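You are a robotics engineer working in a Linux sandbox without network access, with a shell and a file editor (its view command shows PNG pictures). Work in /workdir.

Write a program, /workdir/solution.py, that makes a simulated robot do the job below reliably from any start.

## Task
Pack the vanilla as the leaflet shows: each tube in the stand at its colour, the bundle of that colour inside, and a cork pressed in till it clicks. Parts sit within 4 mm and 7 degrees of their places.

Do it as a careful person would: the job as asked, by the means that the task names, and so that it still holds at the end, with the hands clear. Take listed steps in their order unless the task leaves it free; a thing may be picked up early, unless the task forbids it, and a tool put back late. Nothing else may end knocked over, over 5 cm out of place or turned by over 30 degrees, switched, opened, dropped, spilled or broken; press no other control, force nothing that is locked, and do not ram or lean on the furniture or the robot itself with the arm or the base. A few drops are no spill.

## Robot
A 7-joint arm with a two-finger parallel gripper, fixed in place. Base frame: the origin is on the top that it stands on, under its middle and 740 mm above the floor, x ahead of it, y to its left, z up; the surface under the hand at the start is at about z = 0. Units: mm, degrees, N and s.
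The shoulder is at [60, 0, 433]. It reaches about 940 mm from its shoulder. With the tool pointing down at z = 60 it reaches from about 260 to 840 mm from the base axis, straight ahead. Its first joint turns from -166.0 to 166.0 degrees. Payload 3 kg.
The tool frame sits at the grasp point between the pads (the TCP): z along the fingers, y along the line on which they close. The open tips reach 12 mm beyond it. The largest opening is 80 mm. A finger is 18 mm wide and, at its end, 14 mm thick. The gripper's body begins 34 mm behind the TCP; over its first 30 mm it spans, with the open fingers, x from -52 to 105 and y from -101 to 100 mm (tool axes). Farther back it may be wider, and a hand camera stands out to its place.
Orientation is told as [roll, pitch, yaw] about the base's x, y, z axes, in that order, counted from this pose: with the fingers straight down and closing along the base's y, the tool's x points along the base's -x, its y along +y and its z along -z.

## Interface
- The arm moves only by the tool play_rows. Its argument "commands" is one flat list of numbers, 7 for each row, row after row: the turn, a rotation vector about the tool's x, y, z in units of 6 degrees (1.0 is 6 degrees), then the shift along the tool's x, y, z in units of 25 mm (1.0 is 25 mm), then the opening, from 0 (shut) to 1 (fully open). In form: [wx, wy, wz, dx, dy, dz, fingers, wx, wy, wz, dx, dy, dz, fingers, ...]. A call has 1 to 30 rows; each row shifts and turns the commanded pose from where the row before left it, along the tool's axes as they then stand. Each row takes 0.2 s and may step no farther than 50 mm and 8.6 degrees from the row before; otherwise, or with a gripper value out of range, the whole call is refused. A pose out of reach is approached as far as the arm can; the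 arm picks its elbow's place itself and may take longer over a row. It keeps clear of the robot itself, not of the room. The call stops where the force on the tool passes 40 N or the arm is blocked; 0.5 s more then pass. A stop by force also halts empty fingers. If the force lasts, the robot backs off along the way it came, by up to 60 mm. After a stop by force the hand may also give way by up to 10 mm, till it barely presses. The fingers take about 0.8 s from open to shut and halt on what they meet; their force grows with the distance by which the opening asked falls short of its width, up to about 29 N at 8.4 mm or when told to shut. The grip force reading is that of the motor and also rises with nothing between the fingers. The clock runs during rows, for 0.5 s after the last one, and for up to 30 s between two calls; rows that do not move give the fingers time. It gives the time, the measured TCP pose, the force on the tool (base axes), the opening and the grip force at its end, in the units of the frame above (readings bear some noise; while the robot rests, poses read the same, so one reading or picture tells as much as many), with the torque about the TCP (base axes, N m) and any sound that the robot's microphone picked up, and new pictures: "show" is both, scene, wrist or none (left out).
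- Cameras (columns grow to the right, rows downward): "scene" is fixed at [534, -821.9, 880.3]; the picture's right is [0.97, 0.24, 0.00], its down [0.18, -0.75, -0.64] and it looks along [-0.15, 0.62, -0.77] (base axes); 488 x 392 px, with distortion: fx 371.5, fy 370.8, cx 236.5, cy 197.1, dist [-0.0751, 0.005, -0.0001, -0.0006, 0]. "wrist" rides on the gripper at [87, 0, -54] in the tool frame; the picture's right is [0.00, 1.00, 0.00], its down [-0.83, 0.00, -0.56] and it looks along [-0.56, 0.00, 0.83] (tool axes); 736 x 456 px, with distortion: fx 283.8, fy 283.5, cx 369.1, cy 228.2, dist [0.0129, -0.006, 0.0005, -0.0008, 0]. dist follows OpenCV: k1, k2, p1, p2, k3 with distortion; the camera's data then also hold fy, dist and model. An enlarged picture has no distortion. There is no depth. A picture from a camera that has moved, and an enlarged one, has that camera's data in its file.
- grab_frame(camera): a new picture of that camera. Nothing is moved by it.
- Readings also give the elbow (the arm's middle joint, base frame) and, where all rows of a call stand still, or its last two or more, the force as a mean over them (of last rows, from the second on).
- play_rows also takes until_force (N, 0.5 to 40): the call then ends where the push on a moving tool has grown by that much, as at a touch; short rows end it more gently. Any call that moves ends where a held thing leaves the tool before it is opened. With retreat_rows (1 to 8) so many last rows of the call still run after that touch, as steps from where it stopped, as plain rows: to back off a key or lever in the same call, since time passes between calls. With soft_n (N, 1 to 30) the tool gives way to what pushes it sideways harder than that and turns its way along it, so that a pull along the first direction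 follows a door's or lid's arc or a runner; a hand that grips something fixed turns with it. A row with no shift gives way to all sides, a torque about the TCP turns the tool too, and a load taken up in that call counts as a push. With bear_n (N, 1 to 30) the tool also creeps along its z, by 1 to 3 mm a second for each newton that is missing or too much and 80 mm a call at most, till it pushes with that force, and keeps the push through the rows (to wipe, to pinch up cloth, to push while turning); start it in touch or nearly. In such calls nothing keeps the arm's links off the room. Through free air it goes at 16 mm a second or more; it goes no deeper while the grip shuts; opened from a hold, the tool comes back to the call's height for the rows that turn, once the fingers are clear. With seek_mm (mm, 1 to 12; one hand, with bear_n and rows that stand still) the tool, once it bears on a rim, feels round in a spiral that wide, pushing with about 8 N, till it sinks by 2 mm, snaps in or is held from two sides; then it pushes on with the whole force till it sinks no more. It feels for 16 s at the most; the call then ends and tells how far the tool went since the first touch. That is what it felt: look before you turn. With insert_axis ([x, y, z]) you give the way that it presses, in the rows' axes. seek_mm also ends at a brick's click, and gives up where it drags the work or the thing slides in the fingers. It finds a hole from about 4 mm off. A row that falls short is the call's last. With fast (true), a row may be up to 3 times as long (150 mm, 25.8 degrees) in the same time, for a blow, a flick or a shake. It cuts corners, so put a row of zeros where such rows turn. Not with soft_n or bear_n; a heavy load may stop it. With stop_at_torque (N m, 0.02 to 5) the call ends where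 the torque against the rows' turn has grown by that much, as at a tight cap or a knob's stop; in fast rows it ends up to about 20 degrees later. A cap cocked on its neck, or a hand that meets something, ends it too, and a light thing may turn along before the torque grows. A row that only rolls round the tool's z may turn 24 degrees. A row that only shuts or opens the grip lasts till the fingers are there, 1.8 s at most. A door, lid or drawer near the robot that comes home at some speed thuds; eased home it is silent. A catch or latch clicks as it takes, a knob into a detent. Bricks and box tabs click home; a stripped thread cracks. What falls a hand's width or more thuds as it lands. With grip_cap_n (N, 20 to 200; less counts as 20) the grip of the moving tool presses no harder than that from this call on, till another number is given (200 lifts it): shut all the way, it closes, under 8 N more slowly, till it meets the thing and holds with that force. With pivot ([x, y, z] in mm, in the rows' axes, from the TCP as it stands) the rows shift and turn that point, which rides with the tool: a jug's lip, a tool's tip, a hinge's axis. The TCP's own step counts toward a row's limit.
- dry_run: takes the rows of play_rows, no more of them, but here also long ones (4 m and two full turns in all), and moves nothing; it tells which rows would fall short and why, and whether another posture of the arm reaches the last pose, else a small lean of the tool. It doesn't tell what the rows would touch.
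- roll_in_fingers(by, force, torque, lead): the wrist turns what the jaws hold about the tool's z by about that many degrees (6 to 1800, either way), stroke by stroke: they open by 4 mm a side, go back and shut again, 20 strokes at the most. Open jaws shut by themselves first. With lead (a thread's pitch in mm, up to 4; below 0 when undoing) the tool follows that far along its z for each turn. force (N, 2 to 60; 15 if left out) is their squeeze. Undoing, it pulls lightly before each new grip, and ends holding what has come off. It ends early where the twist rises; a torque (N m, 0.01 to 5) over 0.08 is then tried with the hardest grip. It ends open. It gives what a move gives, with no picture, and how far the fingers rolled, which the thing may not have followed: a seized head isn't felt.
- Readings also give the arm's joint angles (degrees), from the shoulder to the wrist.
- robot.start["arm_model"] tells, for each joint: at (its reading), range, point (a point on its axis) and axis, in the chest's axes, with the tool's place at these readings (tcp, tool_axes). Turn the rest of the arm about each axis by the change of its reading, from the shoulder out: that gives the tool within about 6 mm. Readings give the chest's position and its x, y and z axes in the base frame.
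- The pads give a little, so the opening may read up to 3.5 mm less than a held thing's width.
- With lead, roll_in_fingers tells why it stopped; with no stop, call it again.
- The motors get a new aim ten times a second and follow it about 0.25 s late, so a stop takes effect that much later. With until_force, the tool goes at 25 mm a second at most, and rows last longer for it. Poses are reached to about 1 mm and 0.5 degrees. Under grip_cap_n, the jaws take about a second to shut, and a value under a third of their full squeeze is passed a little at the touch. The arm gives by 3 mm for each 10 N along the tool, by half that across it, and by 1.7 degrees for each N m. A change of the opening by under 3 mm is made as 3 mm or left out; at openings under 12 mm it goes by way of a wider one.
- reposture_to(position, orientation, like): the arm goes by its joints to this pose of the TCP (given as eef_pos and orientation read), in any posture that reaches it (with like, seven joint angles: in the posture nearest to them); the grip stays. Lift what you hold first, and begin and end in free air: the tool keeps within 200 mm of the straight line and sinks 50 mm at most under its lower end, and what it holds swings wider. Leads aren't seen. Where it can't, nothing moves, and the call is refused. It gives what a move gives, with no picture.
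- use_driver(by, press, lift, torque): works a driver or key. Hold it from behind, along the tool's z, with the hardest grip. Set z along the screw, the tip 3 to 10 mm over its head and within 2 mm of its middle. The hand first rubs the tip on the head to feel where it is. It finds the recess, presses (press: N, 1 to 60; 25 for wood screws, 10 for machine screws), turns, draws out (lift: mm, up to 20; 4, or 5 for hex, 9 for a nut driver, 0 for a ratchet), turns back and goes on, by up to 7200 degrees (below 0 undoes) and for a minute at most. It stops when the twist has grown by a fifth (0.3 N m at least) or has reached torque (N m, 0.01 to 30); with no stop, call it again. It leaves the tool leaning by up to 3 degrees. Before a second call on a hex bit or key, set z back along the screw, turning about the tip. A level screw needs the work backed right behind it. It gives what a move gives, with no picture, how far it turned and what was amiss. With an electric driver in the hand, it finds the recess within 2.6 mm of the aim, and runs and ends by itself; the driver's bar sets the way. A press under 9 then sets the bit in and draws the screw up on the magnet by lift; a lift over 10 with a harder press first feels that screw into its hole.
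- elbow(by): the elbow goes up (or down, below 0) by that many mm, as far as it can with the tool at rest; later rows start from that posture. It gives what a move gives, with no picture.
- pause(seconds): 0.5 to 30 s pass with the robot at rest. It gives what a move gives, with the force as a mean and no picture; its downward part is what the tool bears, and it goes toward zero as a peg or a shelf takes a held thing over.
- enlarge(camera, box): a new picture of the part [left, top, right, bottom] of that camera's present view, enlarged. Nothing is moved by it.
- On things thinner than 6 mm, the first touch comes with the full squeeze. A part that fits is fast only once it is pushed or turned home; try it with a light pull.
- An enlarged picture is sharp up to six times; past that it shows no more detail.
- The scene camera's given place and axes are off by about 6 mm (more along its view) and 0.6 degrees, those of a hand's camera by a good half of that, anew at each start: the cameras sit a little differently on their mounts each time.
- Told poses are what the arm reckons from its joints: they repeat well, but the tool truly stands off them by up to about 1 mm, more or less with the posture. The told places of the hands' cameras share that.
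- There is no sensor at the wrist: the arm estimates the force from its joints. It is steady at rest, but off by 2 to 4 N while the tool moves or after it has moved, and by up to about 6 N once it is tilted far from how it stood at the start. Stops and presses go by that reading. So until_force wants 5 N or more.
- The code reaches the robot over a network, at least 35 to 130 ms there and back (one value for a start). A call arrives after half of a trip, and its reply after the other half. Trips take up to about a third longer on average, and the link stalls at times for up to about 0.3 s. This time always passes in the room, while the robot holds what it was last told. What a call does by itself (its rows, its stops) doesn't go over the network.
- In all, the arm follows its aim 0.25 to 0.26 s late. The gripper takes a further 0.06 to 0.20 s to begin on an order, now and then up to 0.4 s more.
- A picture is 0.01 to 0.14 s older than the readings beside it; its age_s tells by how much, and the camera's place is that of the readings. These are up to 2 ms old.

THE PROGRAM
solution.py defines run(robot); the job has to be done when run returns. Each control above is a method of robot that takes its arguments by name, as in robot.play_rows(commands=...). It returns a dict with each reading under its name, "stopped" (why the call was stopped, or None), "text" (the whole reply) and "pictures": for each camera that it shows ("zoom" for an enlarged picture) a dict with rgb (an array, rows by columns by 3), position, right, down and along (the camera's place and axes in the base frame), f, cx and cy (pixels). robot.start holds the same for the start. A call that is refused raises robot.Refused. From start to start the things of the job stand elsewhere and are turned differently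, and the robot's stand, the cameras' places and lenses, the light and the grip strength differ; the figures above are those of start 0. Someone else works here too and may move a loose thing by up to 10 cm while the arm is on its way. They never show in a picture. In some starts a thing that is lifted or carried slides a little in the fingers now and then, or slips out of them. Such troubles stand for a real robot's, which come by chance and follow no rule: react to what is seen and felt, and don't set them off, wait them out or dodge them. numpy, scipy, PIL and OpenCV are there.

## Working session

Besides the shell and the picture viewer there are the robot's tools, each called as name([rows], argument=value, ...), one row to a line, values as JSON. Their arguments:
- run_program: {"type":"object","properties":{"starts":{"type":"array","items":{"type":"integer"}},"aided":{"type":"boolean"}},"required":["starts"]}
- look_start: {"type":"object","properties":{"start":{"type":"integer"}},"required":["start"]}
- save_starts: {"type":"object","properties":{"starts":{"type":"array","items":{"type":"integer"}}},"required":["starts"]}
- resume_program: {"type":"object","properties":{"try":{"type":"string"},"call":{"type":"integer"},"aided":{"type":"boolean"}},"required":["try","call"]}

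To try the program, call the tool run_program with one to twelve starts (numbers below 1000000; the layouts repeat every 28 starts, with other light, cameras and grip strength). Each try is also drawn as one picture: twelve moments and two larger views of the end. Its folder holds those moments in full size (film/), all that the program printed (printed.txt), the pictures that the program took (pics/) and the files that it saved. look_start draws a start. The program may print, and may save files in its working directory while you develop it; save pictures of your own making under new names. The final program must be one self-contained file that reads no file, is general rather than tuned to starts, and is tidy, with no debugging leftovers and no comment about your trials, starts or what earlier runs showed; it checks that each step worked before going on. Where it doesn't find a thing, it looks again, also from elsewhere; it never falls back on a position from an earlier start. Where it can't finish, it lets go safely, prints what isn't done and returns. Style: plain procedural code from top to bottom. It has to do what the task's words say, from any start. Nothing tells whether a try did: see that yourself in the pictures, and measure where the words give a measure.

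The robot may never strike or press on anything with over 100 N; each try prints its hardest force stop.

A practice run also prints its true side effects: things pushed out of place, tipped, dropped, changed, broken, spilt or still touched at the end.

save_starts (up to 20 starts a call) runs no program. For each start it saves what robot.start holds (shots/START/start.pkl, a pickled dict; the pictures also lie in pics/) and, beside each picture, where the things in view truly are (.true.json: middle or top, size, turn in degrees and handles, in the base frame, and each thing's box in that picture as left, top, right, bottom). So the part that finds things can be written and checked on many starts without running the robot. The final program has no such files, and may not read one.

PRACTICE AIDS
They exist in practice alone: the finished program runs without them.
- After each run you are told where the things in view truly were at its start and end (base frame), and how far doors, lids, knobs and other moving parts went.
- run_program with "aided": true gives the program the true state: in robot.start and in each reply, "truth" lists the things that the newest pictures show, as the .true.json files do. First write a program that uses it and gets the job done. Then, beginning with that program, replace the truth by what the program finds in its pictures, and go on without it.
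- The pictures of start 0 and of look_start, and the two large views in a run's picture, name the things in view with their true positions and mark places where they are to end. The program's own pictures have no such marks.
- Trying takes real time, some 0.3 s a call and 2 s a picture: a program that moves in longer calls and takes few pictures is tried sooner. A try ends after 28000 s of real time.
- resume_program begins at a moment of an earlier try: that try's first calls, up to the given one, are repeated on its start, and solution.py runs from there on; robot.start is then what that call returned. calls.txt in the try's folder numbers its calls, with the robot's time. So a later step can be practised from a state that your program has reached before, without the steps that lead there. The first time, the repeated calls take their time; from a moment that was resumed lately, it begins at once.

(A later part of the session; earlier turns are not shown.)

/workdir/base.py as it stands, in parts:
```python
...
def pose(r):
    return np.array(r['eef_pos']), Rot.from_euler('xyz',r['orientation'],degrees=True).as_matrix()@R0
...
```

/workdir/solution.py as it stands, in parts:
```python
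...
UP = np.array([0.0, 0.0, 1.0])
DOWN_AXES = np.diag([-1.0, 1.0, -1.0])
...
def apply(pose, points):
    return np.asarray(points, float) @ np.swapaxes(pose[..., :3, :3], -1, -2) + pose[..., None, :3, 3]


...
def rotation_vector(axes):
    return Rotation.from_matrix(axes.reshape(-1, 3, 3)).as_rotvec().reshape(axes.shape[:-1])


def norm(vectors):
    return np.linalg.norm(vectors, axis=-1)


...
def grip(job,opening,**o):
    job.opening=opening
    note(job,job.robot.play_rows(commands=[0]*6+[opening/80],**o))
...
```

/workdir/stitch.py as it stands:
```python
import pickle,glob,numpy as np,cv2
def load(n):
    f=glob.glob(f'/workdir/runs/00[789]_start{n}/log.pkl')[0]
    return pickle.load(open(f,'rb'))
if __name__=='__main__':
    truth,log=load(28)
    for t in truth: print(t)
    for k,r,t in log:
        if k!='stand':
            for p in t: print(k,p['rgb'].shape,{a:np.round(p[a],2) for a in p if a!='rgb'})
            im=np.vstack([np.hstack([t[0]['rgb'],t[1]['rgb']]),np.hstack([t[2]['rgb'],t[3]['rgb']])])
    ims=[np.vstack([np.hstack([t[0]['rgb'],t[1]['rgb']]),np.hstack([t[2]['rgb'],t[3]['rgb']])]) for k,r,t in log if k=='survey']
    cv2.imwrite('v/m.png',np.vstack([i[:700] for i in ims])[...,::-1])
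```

```bash
cd /workdir; cat src/60_job.py; cat lib.py; cat tplan.py
```

```text
RIM = HOLE_FLOOR + TUBE_LENGTH
BACK_OFF = 55.0
SPINS = frame(axes=turn(2, np.radians(np.arange(0, 360, 12))))
WIDTHS = {"tube": 29.5, "bundle": 18.0, "cork": 33.5}
OPENINGS = {"tube": (54, 42), "bundle": (36, 28), "cork": (56, 44)}
GRIPS = {  # cost, the tool's lean from the thing's axis, and the TCP's place across and along that axis
    "tube": [(abs(lean) / 30, lean, 0, 128) for lean in (0, -15, -30, -42, -54)]
            + [(2 + abs(lean + 50) / 20, lean, -3, 122) for lean in (-45, -60, -75)],
    "bundle": [(extra + abs(lean + 45) / 20, lean, across, height) for lean in (-45, -33, -60, -75, -90)
               for extra, across, height in ((0, -8.5, 34), (2, -6, 50), (3, -6, 12))],
    "cork": [(abs(lean) / 25, lean, 0, 25) for lean in (0, 15, -15, 30, -30, 45, -45)]
            + [(3 + abs(lean) / 25, lean, -6 * np.sign(lean), 20) for lean in (50, -50, 70, -70, 90)]
            + [(3, lean, 0, 13) for lean in (130, -130)]}


def destination(job, thing):
    """Where a thing goes: its pose, the height of the mouth that it enters, and how low the TCP may go."""
    return SimpleNamespace(pose=seat(job, thing), mouth=STAND_TOP if thing.kind == "tube" else RIM,
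                           lowest=RIM + 19 if thing.kind == "bundle" else 0, final=True)


def height_to_clear(thing, pose, mouth):
    """How far a thing at this pose has to rise for its underside to come level with the mouth."""
    low, high, radius = BODIES[thing.kind]
    return mouth - pose[2, 3] - min(low * pose[2, 2], high * pose[2, 2]) + radius * norm(pose[:2, 2])


def plan_taking(job, thing, pose, grip, solids):
    """The best way to get this grip on a thing at this pose, as (cost, tool pose, posture before it, opening)."""
    ends = [pose[:3, 2], -pose[:3, 2]] if thing.kind == "bundle" else [pose[:3, 2]]
    tools = (along(pose[:3, 3], ends)[:, None] @ SPINS @ grip).reshape(-1, 4, 4)
    for extra, opening in enumerate(OPENINGS[thing.kind]):
        costs, entries = rate_poses(tools, hand_shape(opening), solids, job.q, (-BACK_OFF * tools[:, :3, 2], 60 * UP))
        costs += extra + job.chance.uniform(0, 0.1, len(costs))
        if np.isfinite(costs.min()):
            break
    return costs.min(), tools[costs.argmin()], entries[costs.argmin()], opening


def plan_putting(job, thing, goal, grip, solids):
    """The best way to bring a thing in this grip to the goal, as (cost, posture above it)."""
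    tools = along(goal.pose[:3, 3], goal.pose[:3, 2]) @ SPINS @ grip
    lifts = np.maximum(0, goal.lowest - tools[:, 2, 3])
    tools = shifted(tools, lifts[:, None] * UP)
    rises = (height_to_clear(thing, goal.pose, goal.mouth) + 30 - lifts)[:, None] * UP
    costs, entries = rate_poses(tools, hand_shape(WIDTHS[thing.kind] + 12), solids, job.q, (rises, -BACK_OFF * tools[:, :3, 2]))
    costs[lifts > (np.inf if goal.final else 6)] = np.inf
    return costs.min(), entries[costs.argmin()]


def plan_carrying(job, thing, pose, goal):
    """The best grip for taking a thing from this pose to the goal, with the plan for taking it; or None."""
    solids, best, plan = obstacles(job, thing), np.inf, None
    for cost, lean, across, height in sorted(GRIPS[thing.kind]):
        if cost + 4 > best:
            break
        grip = frame([across, 0, height], turn(1, np.radians(lean)) @ DOWN_AXES)
        taking, tool, entry, opening = plan_taking(job, thing, pose, grip, solids)
        if cost + taking < best:
            cost += taking + plan_putting(job, thing, goal, grip, solids)[0]
            if cost < best:
                best, plan = cost, SimpleNamespace(grip=grip, tool=tool, entry=entry, opening=opening, goal=goal)
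    return plan


def layovers(job, thing):
    """Free places on the table, well within reach, where a thing may be put down to be taken anew."""
    solids, rests = obstacles(job, thing)[1:], [rest for rest in RESTS[thing.kind] if rest[2, 3] < 16]
    spots = apply(job.leaflet.pose, job.chance.uniform([-480, -500, 0], [480, -40, 0], (400, 3)))
    room = clearance(spots[:, None] + 5 * UP, 120.0, solids)
    for spot in spots[np.argsort(np.abs(norm(spots - SHOULDER * [1, 1, 0]) - 480) - 4 * room)[:24]]:
        pose = frame(spot, turn(2, job.chance.uniform(0, 2 * np.pi))) @ rests[job.chance.integers(len(rests))]
        middle = apply(pose, [np.mean(BODIES[thing.kind][:2]) * UP])[0]
        yield SimpleNamespace(pose=shifted(pose, (spot - middle) * [1, 1, 0]), mouth=15, lowest=18, final=False)


def plan_move(job, thing):
    """A plan that brings a loose thing to its place, or else to a layover from which it can get there."""
    plan = plan_carrying(job, thing, thing.pose, destination(job, thing))
    for layover in layovers(job, thing):
        if plan:
            break
        plan = plan_carrying(job, thing, thing.pose, layover)
        if plan and not plan_carrying(job, thing, layover.pose, destination(job, thing)):
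            plan = None
    if not plan:
        raise RuntimeError(f"the hand can't get at the {thing.name}")
    return plan


def take(job, thing):
    """Picks a loose thing up and returns the goal that the grip suits."""
    find(job, thing)
    for _ in range(4):
        plan = plan_move(job, thing)
        held_at = np.linalg.inv(thing.pose) @ plan.tool
        set_fingers(job, plan.opening)
        travel(job, plan.entry)
        if not any(thing is other for other in notice(job, snap(job))):
            raise RuntimeError(f"the {thing.name} isn't where it was")
        tool = thing.pose @ held_at
        ways_in = shifted(np.tile(tool, (6, 1, 1)), np.outer(np.linspace(0, -BACK_OFF, 6), tool[:3, 2]))
        if apart(tool, plan.tool) < 12 and hand_clearance(ways_in, hand_shape(plan.opening), obstacles(job, thing)).min() > 0:
            break
    else:
        raise RuntimeError(f"the {thing.name} doesn't show in one place twice")
    arrived = glide(job, ways_in[3], 12) and glide(job, tool, 4, until_force=8)
    if not arrived and apart(job.tool, tool) > 5:
        raise RuntimeError(f"the fingers met something on the way to the {thing.name}")
    set_fingers(job, 0)
    if abs(job.width - WIDTHS[thing.kind]) > 4:
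        set_fingers(job, plan.opening)
        raise RuntimeError(f"the fingers didn't close on the {thing.name}")
    thing.held, thing.grip = True, plan.grip
    glide(job, shifted(job.tool, 60 * UP), 10)
    return plan.goal


def hover(job, thing, goal):
    """Brings the held thing over the goal, and returns the tool pose that sets it there."""
    for _ in range(4):
        cost, entry = plan_putting(job, thing, goal, thing.grip, obstacles(job))
        if not np.isfinite(cost):
            raise RuntimeError(f"the {thing.name} can't be put there as it is held")
        travel(job, entry)
        grip, before, view = thing.grip, goal.pose, snap(job)
        if not measure_load(job, thing, view):
            raise RuntimeError(f"the {thing.name} doesn't show between the fingers")
        if goal.final and track_stand(job, view):
            goal.pose = seat(job, thing)
        if apart(grip, thing.grip) + apart(before, goal.pose) < 10:
            tool = aligned(thing.pose, goal.pose) @ thing.grip
            return shifted(tool, max(0, goal.lowest - tool[2, 3]) * UP)
    raise RuntimeError(f"the {thing.name} doesn't keep still in the fingers")


def put(job, thing, goal):
    """Lowers the held thing into its goal, and lets go once it is in."""
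    tool = hover(job, thing, goal)
    depth = height_to_clear(thing, tool @ np.linalg.inv(thing.grip), goal.mouth)
    glide(job, shifted(tool, (depth + 5) * UP), 5, until_force=8)
    if goal.final and thing.kind == "bundle":
        glide(job, tool, 4, until_force=6)
        home = job.tool[2, 3] - tool[2, 3] < depth / 2
    else:
        for seeking in (False, True):
            if seeking:
                play(job, np.zeros((5, 6)), bear_n=8, seek_mm=5, insert_axis=(-UP @ job.tool[:3, :3]).tolist())
                tool = shifted(job.tool, (goal.pose[2, 3] - thing.pose[2, 3]) * UP)
            glide(job, shifted(tool, -5 * UP * goal.final), 2, until_force=7)
            measure_load(job, thing, snap(job))
            home = abs(thing.pose[2, 3] - goal.pose[2, 3]) < (4.5 if goal.final else 12)
            if home or not goal.final or thing.pose[2, 3] < goal.pose[2, 3]:
                break
    if not home:
        raise RuntimeError(f"the {thing.name} didn't go in")
    thing.held, thing.placed, thing.pose, thing.grain = False, goal.final, goal.pose, np.inf
    set_fingers(job, WIDTHS[thing.kind] + 12)
    glide(job, job.tool @ frame(-BACK_OFF * UP), 12)


def press(job, cork):
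    """Presses a cork that sits in its tube home with the shut fingers; tells whether it clicked."""
    tools = seat(job, cork) @ SPINS @ frame((CORK_HEIGHT + 12) * UP, DOWN_AXES)
    set_fingers(job, 0)
    costs, entries = rate_poses(tools, hand_shape(0), obstacles(job, cork), job.q, (35 * UP,))
    if not np.isfinite(costs.min()):
        raise RuntimeError("the hand can't get over the cork")
    travel(job, entries[costs.argmin()])
    tool = tools[costs.argmin()]
    glide(job, shifted(tool, 14 * UP), 8)
    glide(job, shifted(tool, -3 * UP), 2, until_force=7)
    while "snap" not in job.heard and job.push < 34 and job.tool[2, 3] > tool[2, 3] - 4:
        if not play(job, [[0, 0, 0, 0, 0, 1.5 / 25], [0] * 6]):
            break
    glide(job, shifted(job.tool, 55 * UP), 12)
    return "snap" in job.heard


def recover(job):
    """Gets the hand out of a tight spot, straight up, and gives what fell the time to come to rest."""
    try:
        if job.tool[2, 3] < 260:
            glide(job, shifted(job.tool, 50 * UP), 10)
        note(job, job.robot.pause(seconds=2))
    except RuntimeError as trouble:
        print(f"While backing off: {trouble}.")


def set_aside(job, thing):
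    """Puts the held thing down on a free part of the table."""
    for layover in layovers(job, thing):
        if np.isfinite(plan_putting(job, thing, layover, thing.grip, obstacles(job))[0]):
            return put(job, thing, layover)
    raise RuntimeError(f"there is no place to put the {thing.name} down")


def pack(job, thing):
    """Brings one thing to its place, with fresh attempts after setbacks; tells whether it is there."""
    failures, goal = 0, None
    for _ in range(12):
        try:
            if not thing.held and not thing.placed:
                failures, goal, job.heard = 0, take(job, thing), ""
            if thing.held and failures >= 3:
                set_aside(job, thing)
            elif thing.held:
                put(job, thing, goal)
            if thing.placed:
                clicked = thing.kind != "cork" or "snap" in job.heard or press(job, thing)
                if confirm(job, [thing]):
                    lose(thing)
                elif clicked:
                    return True
        except RuntimeError as trouble:
            print(f"Setback: {trouble}.")
            failures += 1
            recover(job)
        except LookupError as trouble:
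            print(f"Setback: {trouble}.")
            break
    return False


def run(robot):
    tubes, bundles = ([new_thing(kind, colour) for colour in COLOURS] for kind in ("tube", "bundle"))
    corks = [new_thing("cork") for _ in COLOURS]
    parts = tubes + bundles + corks
    job = SimpleNamespace(robot=robot, stand=new_thing("stand"), leaflet=new_thing("leaflet"), mount=np.eye(4), opening=80,
                          things=parts + [new_thing("mug"), new_thing("orange")], heard="", chance=np.random.default_rng(0))
    note(job, robot.start)
    calibrate(job, survey(job))
    search(job, parts)
    for cork, colour in zip(corks, COLOURS):
        cork.slot = colour
    for thing in parts:
        if not pack(job, thing):
            print(f"Not done: the {thing.name}.")
            return
    print("Unconfirmed:", [thing.name for thing in confirm(job, tubes + corks)])
import glob,pickle,time,sys
for _f in sorted(glob.glob('/workdir/src/*.py')): exec(compile(open(_f).read(),_f,'exec'))
from stitch import load
N=sorted(int(f.split('start')[1]) for f in glob.glob('/workdir/runs/00[78]_start*'))
SHOW=np.array([[255,0,0],[255,255,0],[0,200,0],[0,0,255],[140,0,140],[80,20,60],[0,0,0],[255,255,255],[255,140,0],[170,130,80],[90,110,120],[0,0,0],[0,0,0]],np.float32)
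def tint_image(v): return np.einsum('kij,kc->ijc',np.nan_to_num(v.maps),SHOW).clip(0,255).astype(np.uint8)
def Thing(kind,colour=None,pose=None): return SimpleNamespace(kind=kind,colour=colour,pose=pose,held=False)
def layout(n):
    import os
    if not os.path.exists('/tmp/layouts.pkl'):
        import json
        A={k:{} for k in range(28)}
        def add(k,L):
            for t in L: A[k].setdefault((t['name'],tuple(t['centre'])),t)
        for k in range(28):
            for f in glob.glob(f'/workdir/shots/{k}/**/*.true.json',recursive=True):
                j=json.load(open(f));add(k,j if isinstance(j,list) else j.get('things',j.get('truth')))
        for m in N: add(m%28,load(m)[0])
        pickle.dump({k:list(v.values()) for k,v in A.items()},open('/tmp/layouts.pkl','wb'))
    return pickle.load(open('/tmp/layouts.pkl','rb'))[n%28]
def tool_of(r): return frame(r['eef_pos'],Rotation.from_euler('xyz',r['orientation'],degrees=True).as_matrix()@DOWN_AXES)
def crop(im,v,P,mm,px=160):
    u=pixels(v,np.array(P,float));s=px/(mm/grain(v,np.array(P,float)))
    return cv2.warpAffine(im,np.array([[s,0,px/2-u[0]*s],[0,s,px/2-u[1]*s]]),(px,px),flags=cv2.INTER_CUBIC),u,s
def rgb_of(v):
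    logs=v.features@np.linalg.inv(np.array([[1,0,1/3],[-1,-1,1/3],[0,1,1/3]]));return (np.exp(logs)*1.25-6).clip(0,255).astype(np.uint8)
def overlay(im,v,thing,mm=120,px=200,P=None):
    P=apply(thing.pose,[key_point(thing)])[0] if P is None else P
    c,u,s=crop(im,v,P,mm,px);pts,out,L,t=outline(thing,thing.pose[None],v.pose[:3,3])
    for p,l in zip((pixels(v,pts[0])-u)*s+px/2,L[0]):
        if l>.02: cv2.circle(c,tuple(int(a) for a in (p*8).clip(-9999,9999)),8,(0,255,255),-1,cv2.LINE_AA,3)
    return c
def sheet(ims,cols,f='/workdir/v/m.png'):
    ims=list(ims)+[0*ims[0]]*(-len(ims)%cols)
    cv2.imwrite(f,np.vstack([np.hstack(ims[i:i+cols]) for i in range(0,len(ims),cols)])[...,::-1])
def inview(v,P):
    u=pixels(v,np.array(P,float));return 0<u[0]<v.maps.shape[2] and 0<u[1]<v.maps.shape[1]
from lib import *
def world(n):
    job=SimpleNamespace(stand=new_thing('stand'),leaflet=new_thing('leaflet'),things=[],chance=np.random.default_rng(0),q=np.radians([0,-25,0,117,0,104,0]))
    seen=[]
    for t in layout(n):
        nm=t['name'];c=np.array(t['centre'],float);R=turn(2,np.radians(t['yaw']))
        if any(nm==a and norm(c-b)<10 for a,b in seen): continue
        seen.append((nm,c));col=nm.split()[0]
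        if 'stand' in nm: job.stand.pose=frame([*c[:2],0],R)
        elif 'leaflet' in nm: job.leaflet.pose=frame([*c[:2],0],R)@frame([0,-96.5,0])
        elif 'tube' in nm:
            th=new_thing('tube',col);th.pose=frame([*c[:2],0]);job.things.append(th)
            if t['tilt']>45: d=R[:,1]*-1 if (R[:,1]*-1)@(np.array([300,-100,0])-c)>0 else R[:,1];th.pose=along(c-75*d,d)
        elif 'bundle' in nm:
            th=new_thing('bundle',col);th.pose=along(c,R[:,1]);th.bed=frame([*c[:2],0],R@turn(2,np.pi/2));job.things.append(th)
        elif 'cork' in nm: th=new_thing('cork');th.pose=frame([*c[:2],0]);job.things.append(th)
    if job.leaflet.pose is None:
        m=[k for k in N if k%28==n]
        if not m: return None
        job.leaflet.pose=pickle.load(open(f'/tmp/cal{m[0]}.pkl','rb'))[2]['leaflet']
        if n==25: return None
    for c,col in zip([t for t in job.things if t.kind=='cork'],COLOURS): c.slot=col
    job.parts=sorted(job.things,key=lambda t:(['tube','bundle','cork'].index(t.kind),COLOURS.index(t.slot)))
    return job
def one(n):
    job=world(n)
    if job is None: return f'{n} no leaflet'
    out=f'{n}:';t0=time.time()
    for th in job.parts:
        p=plan_carrying(job,th,th.pose,destination(job,th))
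        if p:
            lean=np.degrees(rotation_vector(p.grip[:3,:3]@DOWN_AXES)[1]);c1=plan_taking(job,th,th.pose,p.grip,obstacles(job,th))[0];c2=plan_putting(job,th,p.goal,p.grip,obstacles(job,th))[0]
            out+=f" {lean:.0f}"+(f"h{p.grip[2,3]:.0f}" if p.grip[2,3] not in(128,34,25) else '')+f"/{c1:.0f}/{c2:.0f}"
        else:
            try: plan_move(job,th);out+=' LAY'
            except RuntimeError: out+=' NONE'
        th.pose=seat(job,th);th.placed=True
        if th.slot=='blue': out+=' |'
    return out+f' {time.time()-t0:.0f}s'
if __name__=='__main__':
    from multiprocessing import Pool
    with Pool(2) as p:
        for o in p.imap(one,[int(a) for a in sys.argv[1:]] or range(28)): print(o,flush=True)
```

```bash
cd /workdir; cat > devtail.py <<'EOF'


# ---------------- dev tail (not part of the final program)
import time as _time, pickle as _pickle, traceback as _tb
_L = open('trace.txt', 'w')
_S = SimpleNamespace(clock=0, depth=0, truth=[], n=0, job=None, pics=0)
def _say(*a):
    print(f'[{_S.clock:6.1f} c{_S.n}]', '  ' * _S.depth, *a, file=_L, flush=True)
def _r(v, d=1): return np.round(np.asarray(v, float), d).tolist()
class _Robot:
    def __init__(self, robot):
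        self.r = robot; self.start = robot.start; self.Refused = robot.Refused
    def __getattr__(self, name):
        f = getattr(self.r, name)
        def g(**k):
            _S.n += 1
            rep = f(**k)
            _S.clock = rep.get('clock', _S.clock)
            if rep.get('truth'): _S.truth = rep['truth']
            if rep.get('stopped') or rep.get('heard'):
                _say(f'   !{name}', 'stopped:', rep.get('stopped'), 'heard:', rep.get('heard'), 'F', rep.get('contact_force'), 'pos', rep.get('eef_pos'), 'w', rep.get('gripper_width'))
            if name == 'grab_frame':
                _S.pics += 1; _S.picture = rep['pictures'][k['camera']]
            return rep
        return g
def _mid(t): return apply(t.pose, [np.mean(BODIES[t.kind][:2]) * UP])[0]
def _err(t):
    if t.pose is None: return f'{t.name}:?'
    c = [np.array(x['centre'], float) for x in _S.truth if t.kind in x['name'] and (t.colour is None or t.colour in x['name'])]
    m = _mid(t) if t.kind != 'stand' else t.pose[:3, 3] + 17 * UP
    if not c: return f'{t.name}@{_r(m,0)}'
    e = min((m - x for x in c), key=norm)
    return f'{t.name}@{_r(m,0)}' + (f' e{_r(e)}' if norm(e) > 2 else '')
def _dump(tag, **k):
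    job = _S.job
    state = {a: b for a, b in vars(job).items() if a != 'robot'}
    _pickle.dump(dict(job=state, truth=_S.truth, **k), open(f'd_{_S.n:04d}_{tag}.pkl', 'wb'))
def _wrap(name, post=None):
    f = globals()[name]
    def g(job, *a, **k):
        _S.job = job
        who = ' '.join(x.name for x in a if hasattr(x, 'name'))
        t0 = _time.process_time()
        if post is None: _say(name, who)
        _S.depth += post is None
        try:
            out = f(job, *a, **k)
        except Exception as e:
            _S.depth -= post is None
            _say(name, who, 'RAISED', repr(e))
            raise
        _S.depth -= post is None
        if post: _say(name, who, post(job, out, *a), f'({_time.process_time() - t0:.1f}s)')
        return out
    globals()[name] = g
for _n in 'survey calibrate search find take put hover press recover set_aside pack confirm'.split(): _wrap(_n)
def _snap_post(job, out):
    _dump('snap', picture=_S.picture)
    return f'tool {_r(job.tool[:3,3],0)} z {_r(job.tool[:3,2],2)}'
_wrap('snap', _snap_post)
_wrap('notice', lambda job, out, v: '; '.join(_err(t) for t in [job.stand] + out))
_wrap('measure_load', lambda job, out, t, v: f'{out} {_err(t)} grip {_r(t.grip[:3,3])} rot {_r(np.degrees(rotation_vector(t.grip[:3,:3] @ DOWN_AXES)))} axis {_r(t.pose[:3,2],3)}')
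_wrap('shows_seated', lambda job, out, t, v: str(out))
_wrap('plan_move', lambda job, p, t: f'final {p.goal.final} grip {_r(p.grip[:3,3])} lean {_r(np.degrees(rotation_vector(p.grip[:3,:3] @ DOWN_AXES)))} open {p.opening} q {_r(np.degrees(p.entry),0)}')
_wrap('travel', lambda job, out, q: f'qerr {np.degrees(np.abs(job.q - q).max()):.1f} tool {_r(job.tool[:3,3],0)} w {job.width}')
_wrap('glide', lambda job, out, goal, *a: f'{out} to {_r(goal[:3,3])} off {_r(job.tool[:3,3] - goal[:3,3])} push {job.push} w {job.width}')
_wrap('set_fingers', lambda job, out, o: f'{o} -> {job.width}')
_run = run
def run(robot):
    try:
        _run(_Robot(robot))
    except Exception:
        _tb.print_exc(file=_L); _L.flush()
        print('CRASH', _tb.format_exc()[-400:])
    _say('end', 'pictures', _S.pics, 'cpu', round(_time.process_time()))
    print('clock', _S.clock, 'calls', _S.n, 'pictures', _S.pics)
EOF
cat > build.sh <<'EOF'
#!/bin/bash
cd /workdir
python3 - "$1" <<'PY'
import glob,sys
parts=[open(f).read().strip('\n') for f in sorted(glob.glob('src/*.py'))]
text='\n\n\n'.join(parts)+'\n'
if sys.argv[1]=='dev': text+=open('devtail.py').read()
open('solution.py','w').write(text)
PY
python3 -c "import ast;ast.parse(open('/workdir/solution.py').read())" && wc -l solution.py
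EOF
chmod +x build.sh; ./build.sh dev; python3 - <<'EOF'
import pickle
d=pickle.load(open('/workdir/shots/0/start.pkl','rb'))
print({k:(v if k not in('pictures','arm_model','text') else '...') for k,v in d.items()})
EOF
```

```text
1205 solution.py
{'stopped': None, 'text': '...', 'clock': 0.0, 'eef_pos': [532.5, 9.4, 353.1], 'orientation': [0.0, 0.0, 0.1], 'contact_force': [0.0, 0.0, 0.0], 'ft_torque': [0.0, 0.0, 0.0], 'gripper_width': 79.9, 'gripper_force': 0.0, 'joint angles': [0.7, -6.8, 0.4, 138.9, 0.1, 47.9, 1.1], 'elbow': [104.0, 0.8, 757.1], 'chest position': [0.1, -0.1, 432.9], 'chest axes': [[1.0, 0.0, 0.0], [0.0, 1.0, 0.0], [0.0, 0.0, 1.0]], 'pictures': '...', 'arm_model': '...'}
```

run_program(starts=[0,1,2,3], aided=true)

```text
start 0: the program ran to its end; ended at 981 s after 580 calls; force stops 0; side effects: vn cork0 is still touched; picture: runs/013_start0/film.png
truly, at the start (base frame, mm): vanilla stand middle [458.0, -100.0, 17.0], turned 84.0 degrees; red label tube middle [402.0, 164.0, 75.0], turned -48.0 degrees; red tied vanilla bundle middle [672.0, -315.0, 22.0], turned -43.0 degrees; yellow label tube middle [238.0, 125.0, 75.0], turned 171.0 degrees; yellow tied vanilla bundle middle [596.0, -245.0, 22.0], turned -43.0 degrees; green label tube middle [303.0, 87.0, 75.0], turned 164.0 degrees; green tied vanilla bundle middle [710.0, -350.0, 22.0], turned -43.0 degrees; blue label tube middle [237.0, 243.0, 75.0], turned 111.0 degrees; blue tied vanilla bundle middle [634.0, -280.0, 22.0], turned -43.0 degrees; cork stopper middle [315.0, -303.0, 13.0], turned 135.0 degrees; cork stopper middle [483.0, -361.0, 13.0], turned 161.0 degrees; cork stopper middle [296.0, -228.0, 13.0], turned -22.0 degrees; cork stopper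 middle [672.0, -487.0, 13.0], turned 158.0 degrees; vanilla leaflet middle [628.0, 133.0, 133.0], turned -45.0 degrees
truly, at the end (base frame, mm): vanilla stand middle [458.0, -100.0, 17.0], turned 84.0 degrees; red label tube middle [447.0, -199.0, 83.0], turned -108.0 degrees; red tied vanilla bundle middle [447.0, -200.0, 77.0], turned -163.0 degrees; yellow label tube middle [455.0, -133.0, 83.0], turned -34.0 degrees; yellow tied vanilla bundle middle [453.0, -133.0, 77.0], turned -150.0 degrees; green label tube middle [460.0, -67.0, 83.0], turned -136.0 degrees; green tied vanilla bundle middle [462.0, -66.0, 77.0], turned -138.0 degrees; blue label tube middle [468.0, -2.0, 83.0], turned -84.0 degrees; blue tied vanilla bundle middle [467.0, -2.0, 77.0], turned 66.0 degrees; cork stopper middle [460.0, -67.0, 252.0], turned -178.0 degrees; cork stopper middle [483.0, -361.0, 13.0], turned 161.0 degrees; cork stopper middle [455.0, -133.0, 159.0], turned -22.0 degrees; cork stopper middle [447.0, -199.0, 159.0], turned -132.0 degrees; vanilla leaflet middle [628.0, 133.0, 133.0], turned -45.0 degrees; drying rest middle [653.0, -297.0, 7.0], turned -43.0 degrees
Setback: the red tube isn't where it was.
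Setback: the red tube isn't where it was.
Setback: a move was refused: it found no way there; nothing moved.
Setback: a move was refused: it found no way there; nothing moved.
Setback: a move was refused: it found no way there; nothing moved.
Setback: a move was refused: it found no way there; nothing moved.
Setback: a move was refused: it found no way there; nothing moved.
Setback: the cork doesn't show between the fingers.
Setback: the cork doesn't show between the fingers.
Setback: the cork doesn't show between the fingers.
Setback: the cork doesn't show between the fingers.
Setback: the cork isn't where it was.
Setback: the cork isn't where it was.
Setback: the cork isn't where it was.
Setback: the cork isn't where it was.
Setback: the cork isn't where it was.
Setback: the cork isn't where it was.
Setback: the cork isn't where it was.
Setback: the cork isn't where it was.
Setback: the cork isn't where it was.
Setback: the cork isn't where it was.
Setback: the cork isn't where it was.
Setback: the cork doesn't show between the fingers.
Not done: the cork.
clock 980.8 calls 580 pictures 93

start 1: the program ran to its end; ended at 393 s after 209 calls; force stops 0; side effects: none; picture: runs/013_start1/film.png
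truly, at the start (base frame, mm): vanilla stand middle [195.0, -235.0, 17.0], turned -14.0 degrees; red label tube middle [420.0, -88.0, 75.0], turned -159.0 degrees; red tied vanilla bundle middle [362.0, -583.0, 22.0], turned -64.0 degrees; yellow label tube middle [234.0, 47.0, 75.0], turned -62.0 degrees; yellow tied vanilla bundle middle [317.0, -489.0, 22.0], turned -64.0 degrees; green label tube middle [244.0, -100.0, 75.0], turned 1.0 degrees; green tied vanilla bundle middle [385.0, -630.0, 22.0], turned -64.0 degrees; blue label tube middle [476.0, -37.0, 75.0], turned -140.0 degrees; blue tied vanilla bundle middle [340.0, -536.0, 22.0], turned -64.0 degrees; cork stopper middle [148.0, -720.0, 13.0], turned 96.0 degrees; cork stopper middle [128.0, -454.0, 13.0], turned -90.0 degrees; cork stopper middle [227.0, -389.0, 13.0], turned -165.0 degrees; cork stopper middle [322.0, -768.0, 13.0], turned 157.0 degrees
truly, at the end (base frame, mm): vanilla stand middle [195.0, -235.0, 17.0], turned -14.0 degrees; red label tube middle [100.0, -210.0, 83.0], turned 177.0 degrees; red tied vanilla bundle middle [362.0, -583.0, 22.0], turned -64.0 degrees; yellow label tube middle [164.0, -227.0, 83.0], turned -122.0 degrees; yellow tied vanilla bundle middle [317.0, -489.0, 22.0], turned -64.0 degrees; green label tube middle [227.0, -242.0, 83.0], turned -60.0 degrees; green tied vanilla bundle middle [385.0, -630.0, 22.0], turned -64.0 degrees; blue label tube middle [476.0, -37.0, 75.0], turned -140.0 degrees; blue tied vanilla bundle middle [340.0, -536.0, 22.0], turned -64.0 degrees; cork stopper middle [148.0, -720.0, 13.0], turned 96.0 degrees; cork stopper middle [128.0, -454.0, 13.0], turned -90.0 degrees; cork stopper middle [227.0, -389.0, 13.0],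 turned -165.0 degrees; cork stopper middle [322.0, -768.0, 13.0], turned 157.0 degrees; drying rest middle [351.0, -560.0, 7.0], turned -64.0 degrees; vanilla leaflet middle [583.0, -423.0, 133.0], turned -94.0 degrees
Setback: the red tube isn't where it was.
Setback: the red tube isn't where it was.
Setback: the red tube isn't where it was.
Setback: the red tube isn't where it was.
Setback: a move was refused: it found no way there; nothing moved.
Setback: a move was refused: it found no way there; nothing moved.
Setback: a move was refused: it found no way there; nothing moved.
Setback: a move was refused: it found no way there; nothing moved.
Setback: no pose gives that view.
Setback: no pose gives that view.
Setback: no pose gives that view.
Setback: no pose gives that view.
Setback: no pose gives that view.
Setback: no pose gives that view.
Setback: no pose gives that view.
Setback: no pose gives that view.
Setback: no pose gives that view.
Setback: no pose gives that view.
Setback: no pose gives that view.
Setback: no pose gives that view.
Not done: the blue tube.
clock 392.8 calls 209 pictures 30

start 2: the program ran to its end; ended at 650 s after 371 calls; force stops 0; side effects: none; picture: runs/013_start2/film.png
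truly, at the start (base frame, mm): vanilla stand middle [276.0, 548.0, 17.0], turned 65.0 degrees; red label tube middle [429.0, 691.0, 75.0], turned -104.0 degrees; red tied vanilla bundle middle [287.0, 241.0, 22.0], turned -95.0 degrees; yellow label tube middle [227.0, 763.0, 75.0], turned 2.0 degrees; yellow tied vanilla bundle middle [296.0, 345.0, 22.0], turned -95.0 degrees; green label tube middle [331.0, 763.0, 75.0], turned -117.0 degrees; green tied vanilla bundle middle [283.0, 190.0, 22.0], turned -95.0 degrees; blue label tube middle [414.0, 795.0, 75.0], turned 8.0 degrees; blue tied vanilla bundle middle [292.0, 293.0, 22.0], turned -95.0 degrees; cork stopper middle [422.0, 557.0, 13.0], turned -35.0 degrees; cork stopper middle [236.0, 85.0, 13.0], turned -75.0 degrees; cork stopper middle [154.0, 349.0, 13.0], turned -26.0 degrees; cork stopper middle [351.0, 97.0, 13.0], turned -120.0 degrees; drying rest middle [290.0, 267.0, 7.0], turned -95.0 degrees
truly, at the end (base frame, mm): vanilla stand middle [276.0, 548.0, 17.0], turned 65.0 degrees; red label tube middle [235.0, 459.0, 83.0], turned -92.0 degrees; red tied vanilla bundle middle [234.0, 458.0, 77.0], turned 102.0 degrees; yellow label tube middle [262.0, 518.0, 83.0], turned -10.0 degrees; yellow tied vanilla bundle middle [260.0, 519.0, 77.0], turned 63.0 degrees; green label tube middle [290.0, 578.0, 83.0], turned 51.0 degrees; green tied vanilla bundle middle [290.0, 579.0, 77.0], turned 90.0 degrees; blue label tube middle [318.0, 638.0, 83.0], turned 140.0 degrees; blue tied vanilla bundle middle [318.0, 638.0, 77.0], turned 5.0 degrees; cork stopper middle [422.0, 557.0, 13.0], turned -35.0 degrees; cork stopper middle [236.0, 85.0, 13.0], turned -75.0 degrees; cork stopper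 middle [154.0, 349.0, 13.0], turned -26.0 degrees; cork stopper middle [351.0, 97.0, 13.0], turned -120.0 degrees; vanilla leaflet middle [592.0, 527.0, 133.0], turned -90.0 degrees; drying rest middle [290.0, 267.0, 7.0], turned -95.0 degrees
Setback: the cork isn't where it was.
Setback: the cork isn't where it was.
Setback: the cork isn't where it was.
Setback: the cork isn't where it was.
Setback: the cork isn't where it was.
Setback: the cork isn't where it was.
Setback: the cork isn't where it was.
Setback: the cork isn't where it was.
Setback: the cork isn't where it was.
Setback: the cork isn't where it was.
Setback: the cork isn't where it was.
Setback: the cork isn't where it was.
Not done: the cork.
clock 649.8 calls 371 pictures 64

start 3: the program ran to its end; ended at 613 s after 343 calls; force stops 0; side effects: vn cork3 is still touched; picture: runs/013_start3/film.png
truly, at the start (base frame, mm): vanilla stand middle [433.0, 249.0, 17.0], turned 98.0 degrees; red label tube middle [116.0, 347.0, 75.0], turned -146.0 degrees; red tied vanilla bundle middle [654.0, 306.0, 22.0], turned -13.0 degrees; yellow label tube middle [75.0, 256.0, 75.0], turned -117.0 degrees; yellow tied vanilla bundle middle [553.0, 330.0, 22.0], turned -13.0 degrees; green label tube middle [185.0, 301.0, 75.0], turned -127.0 degrees; green tied vanilla bundle middle [704.0, 294.0, 22.0], turned -13.0 degrees; blue label tube middle [32.0, 381.0, 75.0], turned -19.0 degrees; blue tied vanilla bundle middle [603.0, 318.0, 22.0], turned -13.0 degrees; cork stopper middle [759.0, 83.0, 13.0], turned 60.0 degrees; cork stopper middle [183.0, 232.0, 13.0], turned 26.0 degrees; cork stopper middle [551.0, 71.0, 13.0], turned -139.0 degrees; cork stopper middle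 [792.0, 282.0, 13.0], turned 147.0 degrees; vanilla leaflet middle [308.0, 594.0, 133.0], turned 0.0 degrees; drying rest middle [628.0, 312.0, 7.0], turned -13.0 degrees
truly, at the end (base frame, mm): vanilla stand middle [433.0, 249.0, 17.0], turned 98.0 degrees; red label tube middle [447.0, 151.0, 83.0], turned 152.0 degrees; red tied vanilla bundle middle [450.0, 152.0, 77.0], turned -115.0 degrees; yellow label tube middle [438.0, 216.0, 83.0], turned -57.0 degrees; yellow tied vanilla bundle middle [439.0, 219.0, 77.0], turned 102.0 degrees; green label tube middle [428.0, 282.0, 83.0], turned 125.0 degrees; green tied vanilla bundle middle [426.0, 281.0, 77.0], turned -110.0 degrees; blue label tube middle [419.0, 347.0, 83.0], turned -91.0 degrees; blue tied vanilla bundle middle [420.0, 348.0, 77.0], turned 122.0 degrees; cork stopper middle [759.0, 83.0, 13.0], turned 60.0 degrees; cork stopper middle [183.0, 232.0, 13.0], turned 26.0 degrees; cork stopper middle [551.0, 71.0, 13.0], turned -139.0 degrees; cork stopper middle [-25.0, 361.0, 107.0], turned -44.0 degrees; mug middle [-170.0, 590.0, 48.0], turned 150.0 degrees; vanilla leaflet middle [308.0, 594.0, 133.0], turned 0.0 degrees
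Setback: the blue tube isn't where it was.
Setback: the cork doesn't show between the fingers.
Setback: the cork doesn't show between the fingers.
Setback: the cork doesn't show between the fingers.
Setback: the cork doesn't show between the fingers.
Setback: the cork doesn't show between the fingers.
Setback: the cork doesn't show between the fingers.
Setback: the cork doesn't show between the fingers.
Setback: the cork doesn't show between the fingers.
Setback: the cork doesn't show between the fingers.
Setback: the cork doesn't show between the fingers.
Setback: the cork doesn't show between the fingers.
Setback: the cork doesn't show between the fingers.
Not done: the cork.
clock 612.6 calls 343 pictures 56
```

```bash
cd /workdir; head -90 runs/013_start0/trace.txt | cut -c1-330
```

```text
[   0.0 c0]  survey 
[   1.4 c1]    glide  True to [532.5, 9.4, 450.0] off [0.2, 0.0, 0.5] push -0.3 w 79.9 (0.0s)
[  15.0 c22]  calibrate 
[  27.6 c25]    travel  qerr 1.2 tool [452.0, -49.0, 277.0] w 79.9 (0.0s)
[  27.6 c26]    snap  tool [452.0, -49.0, 277.0] z [-0.0, -0.0, -1.0] (0.1s)
[  34.8 c30]    travel  qerr 4.2 tool [464.0, -121.0, 205.0] w 79.9 (0.0s)
[  34.8 c31]    snap  tool [464.0, -121.0, 205.0] z [-0.0, 0.0, -1.0] (0.3s)
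[  40.0 c34]    travel  qerr 1.1 tool [514.0, -104.0, 241.0] w 79.9 (0.0s)
[  40.0 c35]    snap  tool [514.0, -104.0, 241.0] z [-0.0, -0.0, -1.0] (0.3s)
[  40.0 c35]    notice  stand@[454.0, -100.0, 17.0] e[-3.6, 0.2, 0.0]; blue bundle@[630.0, -279.0, 22.0] e[-3.8, 1.3, 0.0]; green bundle@[706.0, -349.0, 22.0] e[-4.1, 1.1, 0.0]; green tube@[302.0, 87.0, 75.0]; mug@[265.0, 487.0, 48.0]; red bundle@[668.0, -314.0, 22.0] e[-3.9, 1.0, 0.0]; red tube@[400.0, 164.0, 75.0]; yellow bund
[  40.0 c35]    notice  stand@[456.0, -99.0, 17.0] e[-2.0, 0.7, 0.0]; blue bundle@[632.0, -278.0, 22.0] e[-1.5, 1.7, 0.0]; blue tube@[237.0, 246.0, 75.0] e[0.4, 2.9, 0.0]; cork@[668.0, -484.0, 13.0] e[-4.2, 2.6, 0.5]; cork@[295.0, -225.0, 13.0] e[-0.9, 3.1, 0.5]; cork@[314.0, -300.0, 13.0] e[-1.1, 3.4, 0.5]; cork@[480.0, -357.0,
[  40.0 c35]    notice  stand@[459.0, -99.0, 17.0]; blue bundle@[636.0, -279.0, 22.0] e[2.0, 0.8, 0.0]; cork@[297.0, -226.0, 13.0] e[1.2, 1.5, 0.5]; cork@[316.0, -301.0, 13.0] e[1.4, 1.6, 0.5]; cork@[670.0, -486.0, 13.0]; cork@[483.0, -359.0, 13.0]; green bundle@[713.0, -349.0, 22.0] e[2.6, 0.7, 0.0]; green tube@[306.0, 89.0, 75
[  40.0 c35]    notice  stand@[457.0, -100.0, 17.0]; blue bundle@[634.0, -280.0, 22.0]; cork@[297.0, -225.0, 13.0] e[1.1, 2.9, 0.5]; cork@[483.0, -359.0, 13.0]; cork@[670.0, -486.0, 13.0]; cork@[315.0, -300.0, 13.0] e[0.2, 3.1, 0.5]; green bundle@[711.0, -349.0, 22.0]; orange@[979.0, -200.0, 36.0]; red bundle@[673.0, -316.0, 22.
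[  40.0 c35]    notice  stand@[458.0, -100.0, 17.0]; blue bundle@[633.0, -279.0, 22.0]; green tube@[304.0, 88.0, 75.0]; red tube@[404.0, 166.0, 75.0] e[2.4, 1.6, 0.0]; yellow bundle@[578.0, -243.0, 43.0] e[-17.6, 2.5, 21.0]; yellow tube@[239.0, 126.0, 75.0] (3.5s)
[  40.0 c35]    notice  stand@[457.0, -100.0, 17.0]; blue bundle@[635.0, -282.0, 22.0]; blue tube@[237.0, 246.0, 75.0] e[0.4, 2.9, 0.0]; red tube@[404.0, 163.0, 75.0] e[2.1, -1.3, 0.0]; yellow bundle@[595.0, -245.0, 22.0] (5.0s)
[  40.0 c35]  search 
[  40.0 c35]  pack red tube
[  40.0 c35]    take red tube
[  40.0 c35]      find red tube
[  74.1 c38]        travel  qerr 1.5 tool [444.0, 140.0, 217.0] w 79.9 (0.1s)
[  74.1 c39]        snap  tool [444.0, 140.0, 217.0] z [-0.12, 0.07, -0.99] (0.2s)
[  74.1 c39]        notice  stand@[457.0, -100.0, 17.0]; green tube@[303.0, 87.0, 75.0]; red tube@[402.0, 165.0, 75.0]; yellow tube@[239.0, 125.0, 75.0] (1.9s)
[  74.1 c39]      plan_move red tube final True grip [0.0, 0.0, 128.0] lean [0.0, 0.0, 0.0] open 54 q [27.0, 6.0, -1.0, 159.0, 0.0, 15.0, -155.0] (0.2s)
[  77.7 c40]      set_fingers  54 -> 54.1 (0.0s)
[  79.7 c42]      travel  qerr 4.7 tool [402.0, 165.0, 183.0] w 54.1 (0.0s)
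[  79.7 c43]      snap  tool [402.0, 165.0, 183.0] z [0.0, -0.0, -1.0] (0.2s)
[  79.7 c43]      notice  stand@[457.0, -100.0, 17.0]; blue tube@[238.0, 245.0, 75.0]; green tube@[303.0, 88.0, 75.0]; mug@[263.0, 490.0, 48.0] e[0.5, -12.0, 0.5]; yellow tube@[239.0, 126.0, 75.0] (2.3s)
[  79.7 c43]    take red tube RAISED RuntimeError("the red tube isn't where it was")
[  79.7 c43]    recover 
[  84.2 c44]      glide  True to [402.0, 164.6, 232.8] off [-0.1, -0.4, -0.7] push -0.7 w 54.1 (0.0s)
[  86.8 c45]    take red tube
[  86.8 c45]      find red tube
[  88.8 c47]        travel  qerr 0.7 tool [446.0, 153.0, 217.0] w 54.1 (0.0s)
[  88.8 c48]        snap  tool [446.0, 153.0, 217.0] z [-0.13, 0.04, -0.99] (0.2s)
[  88.8 c48]        notice  stand@[457.0, -100.0, 17.0]; blue tube@[238.0, 245.0, 75.0] e[1.4, 1.6, 0.0]; green tube@[303.0, 88.0, 75.0]; red tube@[402.0, 165.0, 75.0]; yellow tube@[238.0, 126.0, 75.0] (4.6s)
[  88.8 c48]      plan_move red tube final True grip [0.0, 0.0, 128.0] lean [0.0, 0.0, 0.0] open 54 q [27.0, 6.0, -1.0, 159.0, 0.0, 15.0, -155.0] (0.3s)
[  94.8 c49]      set_fingers  54 -> 54.1 (0.0s)
[  96.8 c51]      travel  qerr 4.3 tool [402.0, 165.0, 183.0] w 54.1 (0.0s)
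[  96.8 c52]      snap  tool [402.0, 165.0, 183.0] z [-0.0, -0.0, -1.0] (0.2s)
[  96.8 c52]      notice  stand@[457.0, -100.0, 17.0]; blue tube@[238.0, 245.0, 75.0]; green tube@[303.0, 88.0, 75.0]; mug@[263.0, 490.0, 48.0] e[1.3, -12.3, 0.5]; yellow tube@[240.0, 126.0, 75.0] e[1.8, 1.2, 0.0] (2.4s)
[  96.8 c52]    take red tube RAISED RuntimeError("the red tube isn't where it was")
[  96.8 c52]    recover 
[ 101.5 c53]      glide  True to [402.1, 165.1, 233.3] off [0.1, -0.4, -0.6] push -0.7 w 54.1 (0.0s)
[ 104.1 c54]    take red tube
[ 104.1 c54]      find red tube
[ 106.2 c56]        travel  qerr 0.2 tool [448.0, 165.0, 217.0] w 54.1 (0.0s)
[ 106.2 c57]        snap  tool [448.0, 165.0, 217.0] z [-0.14, -0.0, -0.99] (0.2s)
[ 106.2 c57]        notice  stand@[457.0, -101.0, 17.0]; blue tube@[237.0, 245.0, 75.0]; green tube@[304.0, 88.0, 75.0]; red tube@[403.0, 165.0, 75.0]; yellow tube@[238.0, 125.0, 75.0] (2.8s)
[ 106.2 c57]      plan_move red tube final True grip [0.0, 0.0, 128.0] lean [0.0, 0.0, 0.0] open 54 q [27.0, 6.0, -1.0, 159.0, 0.0, 15.0, -155.0] (0.2s)
[ 110.3 c58]      set_fingers  54 -> 54.1 (0.0s)
[ 112.4 c60]      travel  qerr 3.4 tool [403.0, 166.0, 183.0] w 54.1 (0.0s)
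[ 112.4 c61]      snap  tool [403.0, 166.0, 183.0] z [-0.0, -0.01, -1.0] (0.1s)
[ 112.4 c61]      notice  stand@[457.0, -101.0, 17.0]; blue tube@[238.0, 245.0, 75.0]; green tube@[303.0, 88.0, 75.0]; red tube@[402.0, 165.0, 75.0]; yellow tube@[238.0, 126.0, 75.0] (2.7s)
[ 116.5 c62]      glide  True to [401.5, 165.2, 161.0] off [0.1, -0.0, -0.6] push 2.0 w 54.1 (0.0s)
[ 119.1 c63]      glide  True to [401.5, 165.2, 128.0] off [-0.1, 0.3, 0.2] push 2.1 w 54.1 (0.0s)
[ 120.7 c64]      set_fingers  0 -> 29.4 (0.0s)
[ 122.9 c65]      glide  True to [401.4, 165.5, 188.2] off [-0.4, -0.5, 0.6] push -2.5 w 29.4 (0.0s)
[ 122.9 c65]    put red tube
[ 122.9 c65]      hover red tube
[ 127.2 c68]        travel  qerr 0.6 tool [447.0, -200.0, 192.0] w 29.4 (0.2s)
[ 127.2 c69]        snap  tool [447.0, -200.0, 192.0] z [-0.0, 0.0, -1.0] (0.2s)
[ 127.2 c69]        measure_load red tube True red tube@[447.0, -199.0, 139.0] grip [-0.1, 0.0, 127.6] rot [-0.0, 0.4, 0.0] axis [0.004, -0.007, 1.0] (0.9s)
[ 130.5 c70]      glide  True to [446.7, -198.1, 166.6] off [-0.4, 0.6, 0.2] push 1.3 w 29.4 (0.0s)
[ 134.7 c71]         !play_rows stopped: stopped in row 18: the force on the tool changed by as much as was asked; the commanded pose now lies on the row's line, as far along as the tool got heard: None F [-1.4, 2.0, 3.1] pos [446.9, -198.1, 136.0] w 29.4
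[ 134.7 c71]      glide  False to [446.7, -198.1, 130.6] off [0.2, 0.0, 5.4] push 3.1 w 29.4 (0.0s)
[ 134.7 c72]      snap  tool [447.0, -198.0, 136.0] z [0.01, -0.01, -1.0] (0.2s)
[ 134.7 c72]      measure_load red tube True red tube@[447.0, -198.0, 83.0] grip [-0.0, 0.0, 127.6] rot [-0.0, 0.2, 0.0] axis [-0.003, 0.002, 1.0] (0.6s)
[ 136.6 c73]      set_fingers  41.5 -> 41.2 (0.0s)
[ 138.4 c74]      glide  True to [446.7, -197.8, 191.0] off [-0.2, 0.4, 0.2] push -0.2 w 41.2 (0.0s)
[ 138.4 c74]    confirm 
[ 140.8 c76]      travel  qerr 1.0 tool [535.0, -197.0, 256.0] w 41.2 (0.0s)
[ 140.8 c77]      snap  tool [535.0, -197.0, 256.0] z [-0.12, 0.13, -0.98] (0.2s)
[ 140.8 c77]      notice  stand@[458.0, -100.0, 17.0]; blue tube@[238.0, 245.0, 75.0]; cork@[297.0, -227.0, 13.0]; cork@[316.0, -303.0, 13.0]; green tube@[303.0, 88.0, 75.0] (2.9s)
[ 140.8 c77]      shows_seated red tube True (0.0s)
[ 140.8 c77]  pack yellow tube
[ 140.8 c77]    take yellow tube
[ 140.8 c77]      find yellow tube
[ 147.0 c79]        travel  qerr 7.3 tool [312.0, 168.0, 201.0] w 41.2 (0.0s)
[ 147.0 c80]        snap  tool [312.0, 168.0, 201.0] z [-0.32, -0.19, -0.93] (0.2s)
[ 147.0 c80]        notice  stand@[458.0, -100.0, 17.0]; blue tube@[238.0, 244.0, 75.0]; green tube@[302.0, 87.0, 75.0]; yellow tube@[239.0, 126.0, 75.0] (1.3s)
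[ 147.0 c80]      plan_move yellow tube final True grip [0.0, 0.0, 128.0] lean [0.0, 0.0, 0.0] open 54 q [89.0, 12.0, -67.0, 161.0, -141.0, -18.0, -146.0] (0.2s)
[ 149.8 c81]      set_fingers  54 -> 54.5 (0.0s)
[ 162.0 c88]      travel  qerr 4.3 tool [238.0, 126.0, 183.0] w 54.5 (1.4s)
[ 162.0 c89]      snap  tool [238.0, 126.0, 183.0] z [-0.0, -0.0, -1.0] (0.2s)
[ 162.0 c89]      notice  stand@[458.0, -100.0, 17.0]; blue bundle@[635.0, -282.0, 22.0]; blue tube@[237.0, 243.0, 75.0]; red bundle@[677.0, -321.0, 22.0] e[5.3, -6.3, 0.0]; yellow bundle@[595.0, -245.0, 22.0]; yellow tube@[238.0, 125.0, 75.0] (4.2s)
[ 167.8 c90]      glide  True to [238.1, 124.6, 161.0] off [0.7, 0.3, -0.3] push 1.4 w 54.5 (0.0s)
[ 170.4 c91]      glide  True to [238.1, 124.6, 128.0] off [-0.3, -0.4, 0.9] push 1.6 w 54.5 (0.0s)
[ 171.6 c92]      set_fingers  0 -> 29.7 (0.0s)
[ 173.8 c93]      glide  True to [237.8, 124.3, 189.0] off [-0.3, 0.0, -1.0] push -0.6 w 29.7 (0.0s)
[ 173.8 c93]    put yellow tube
```

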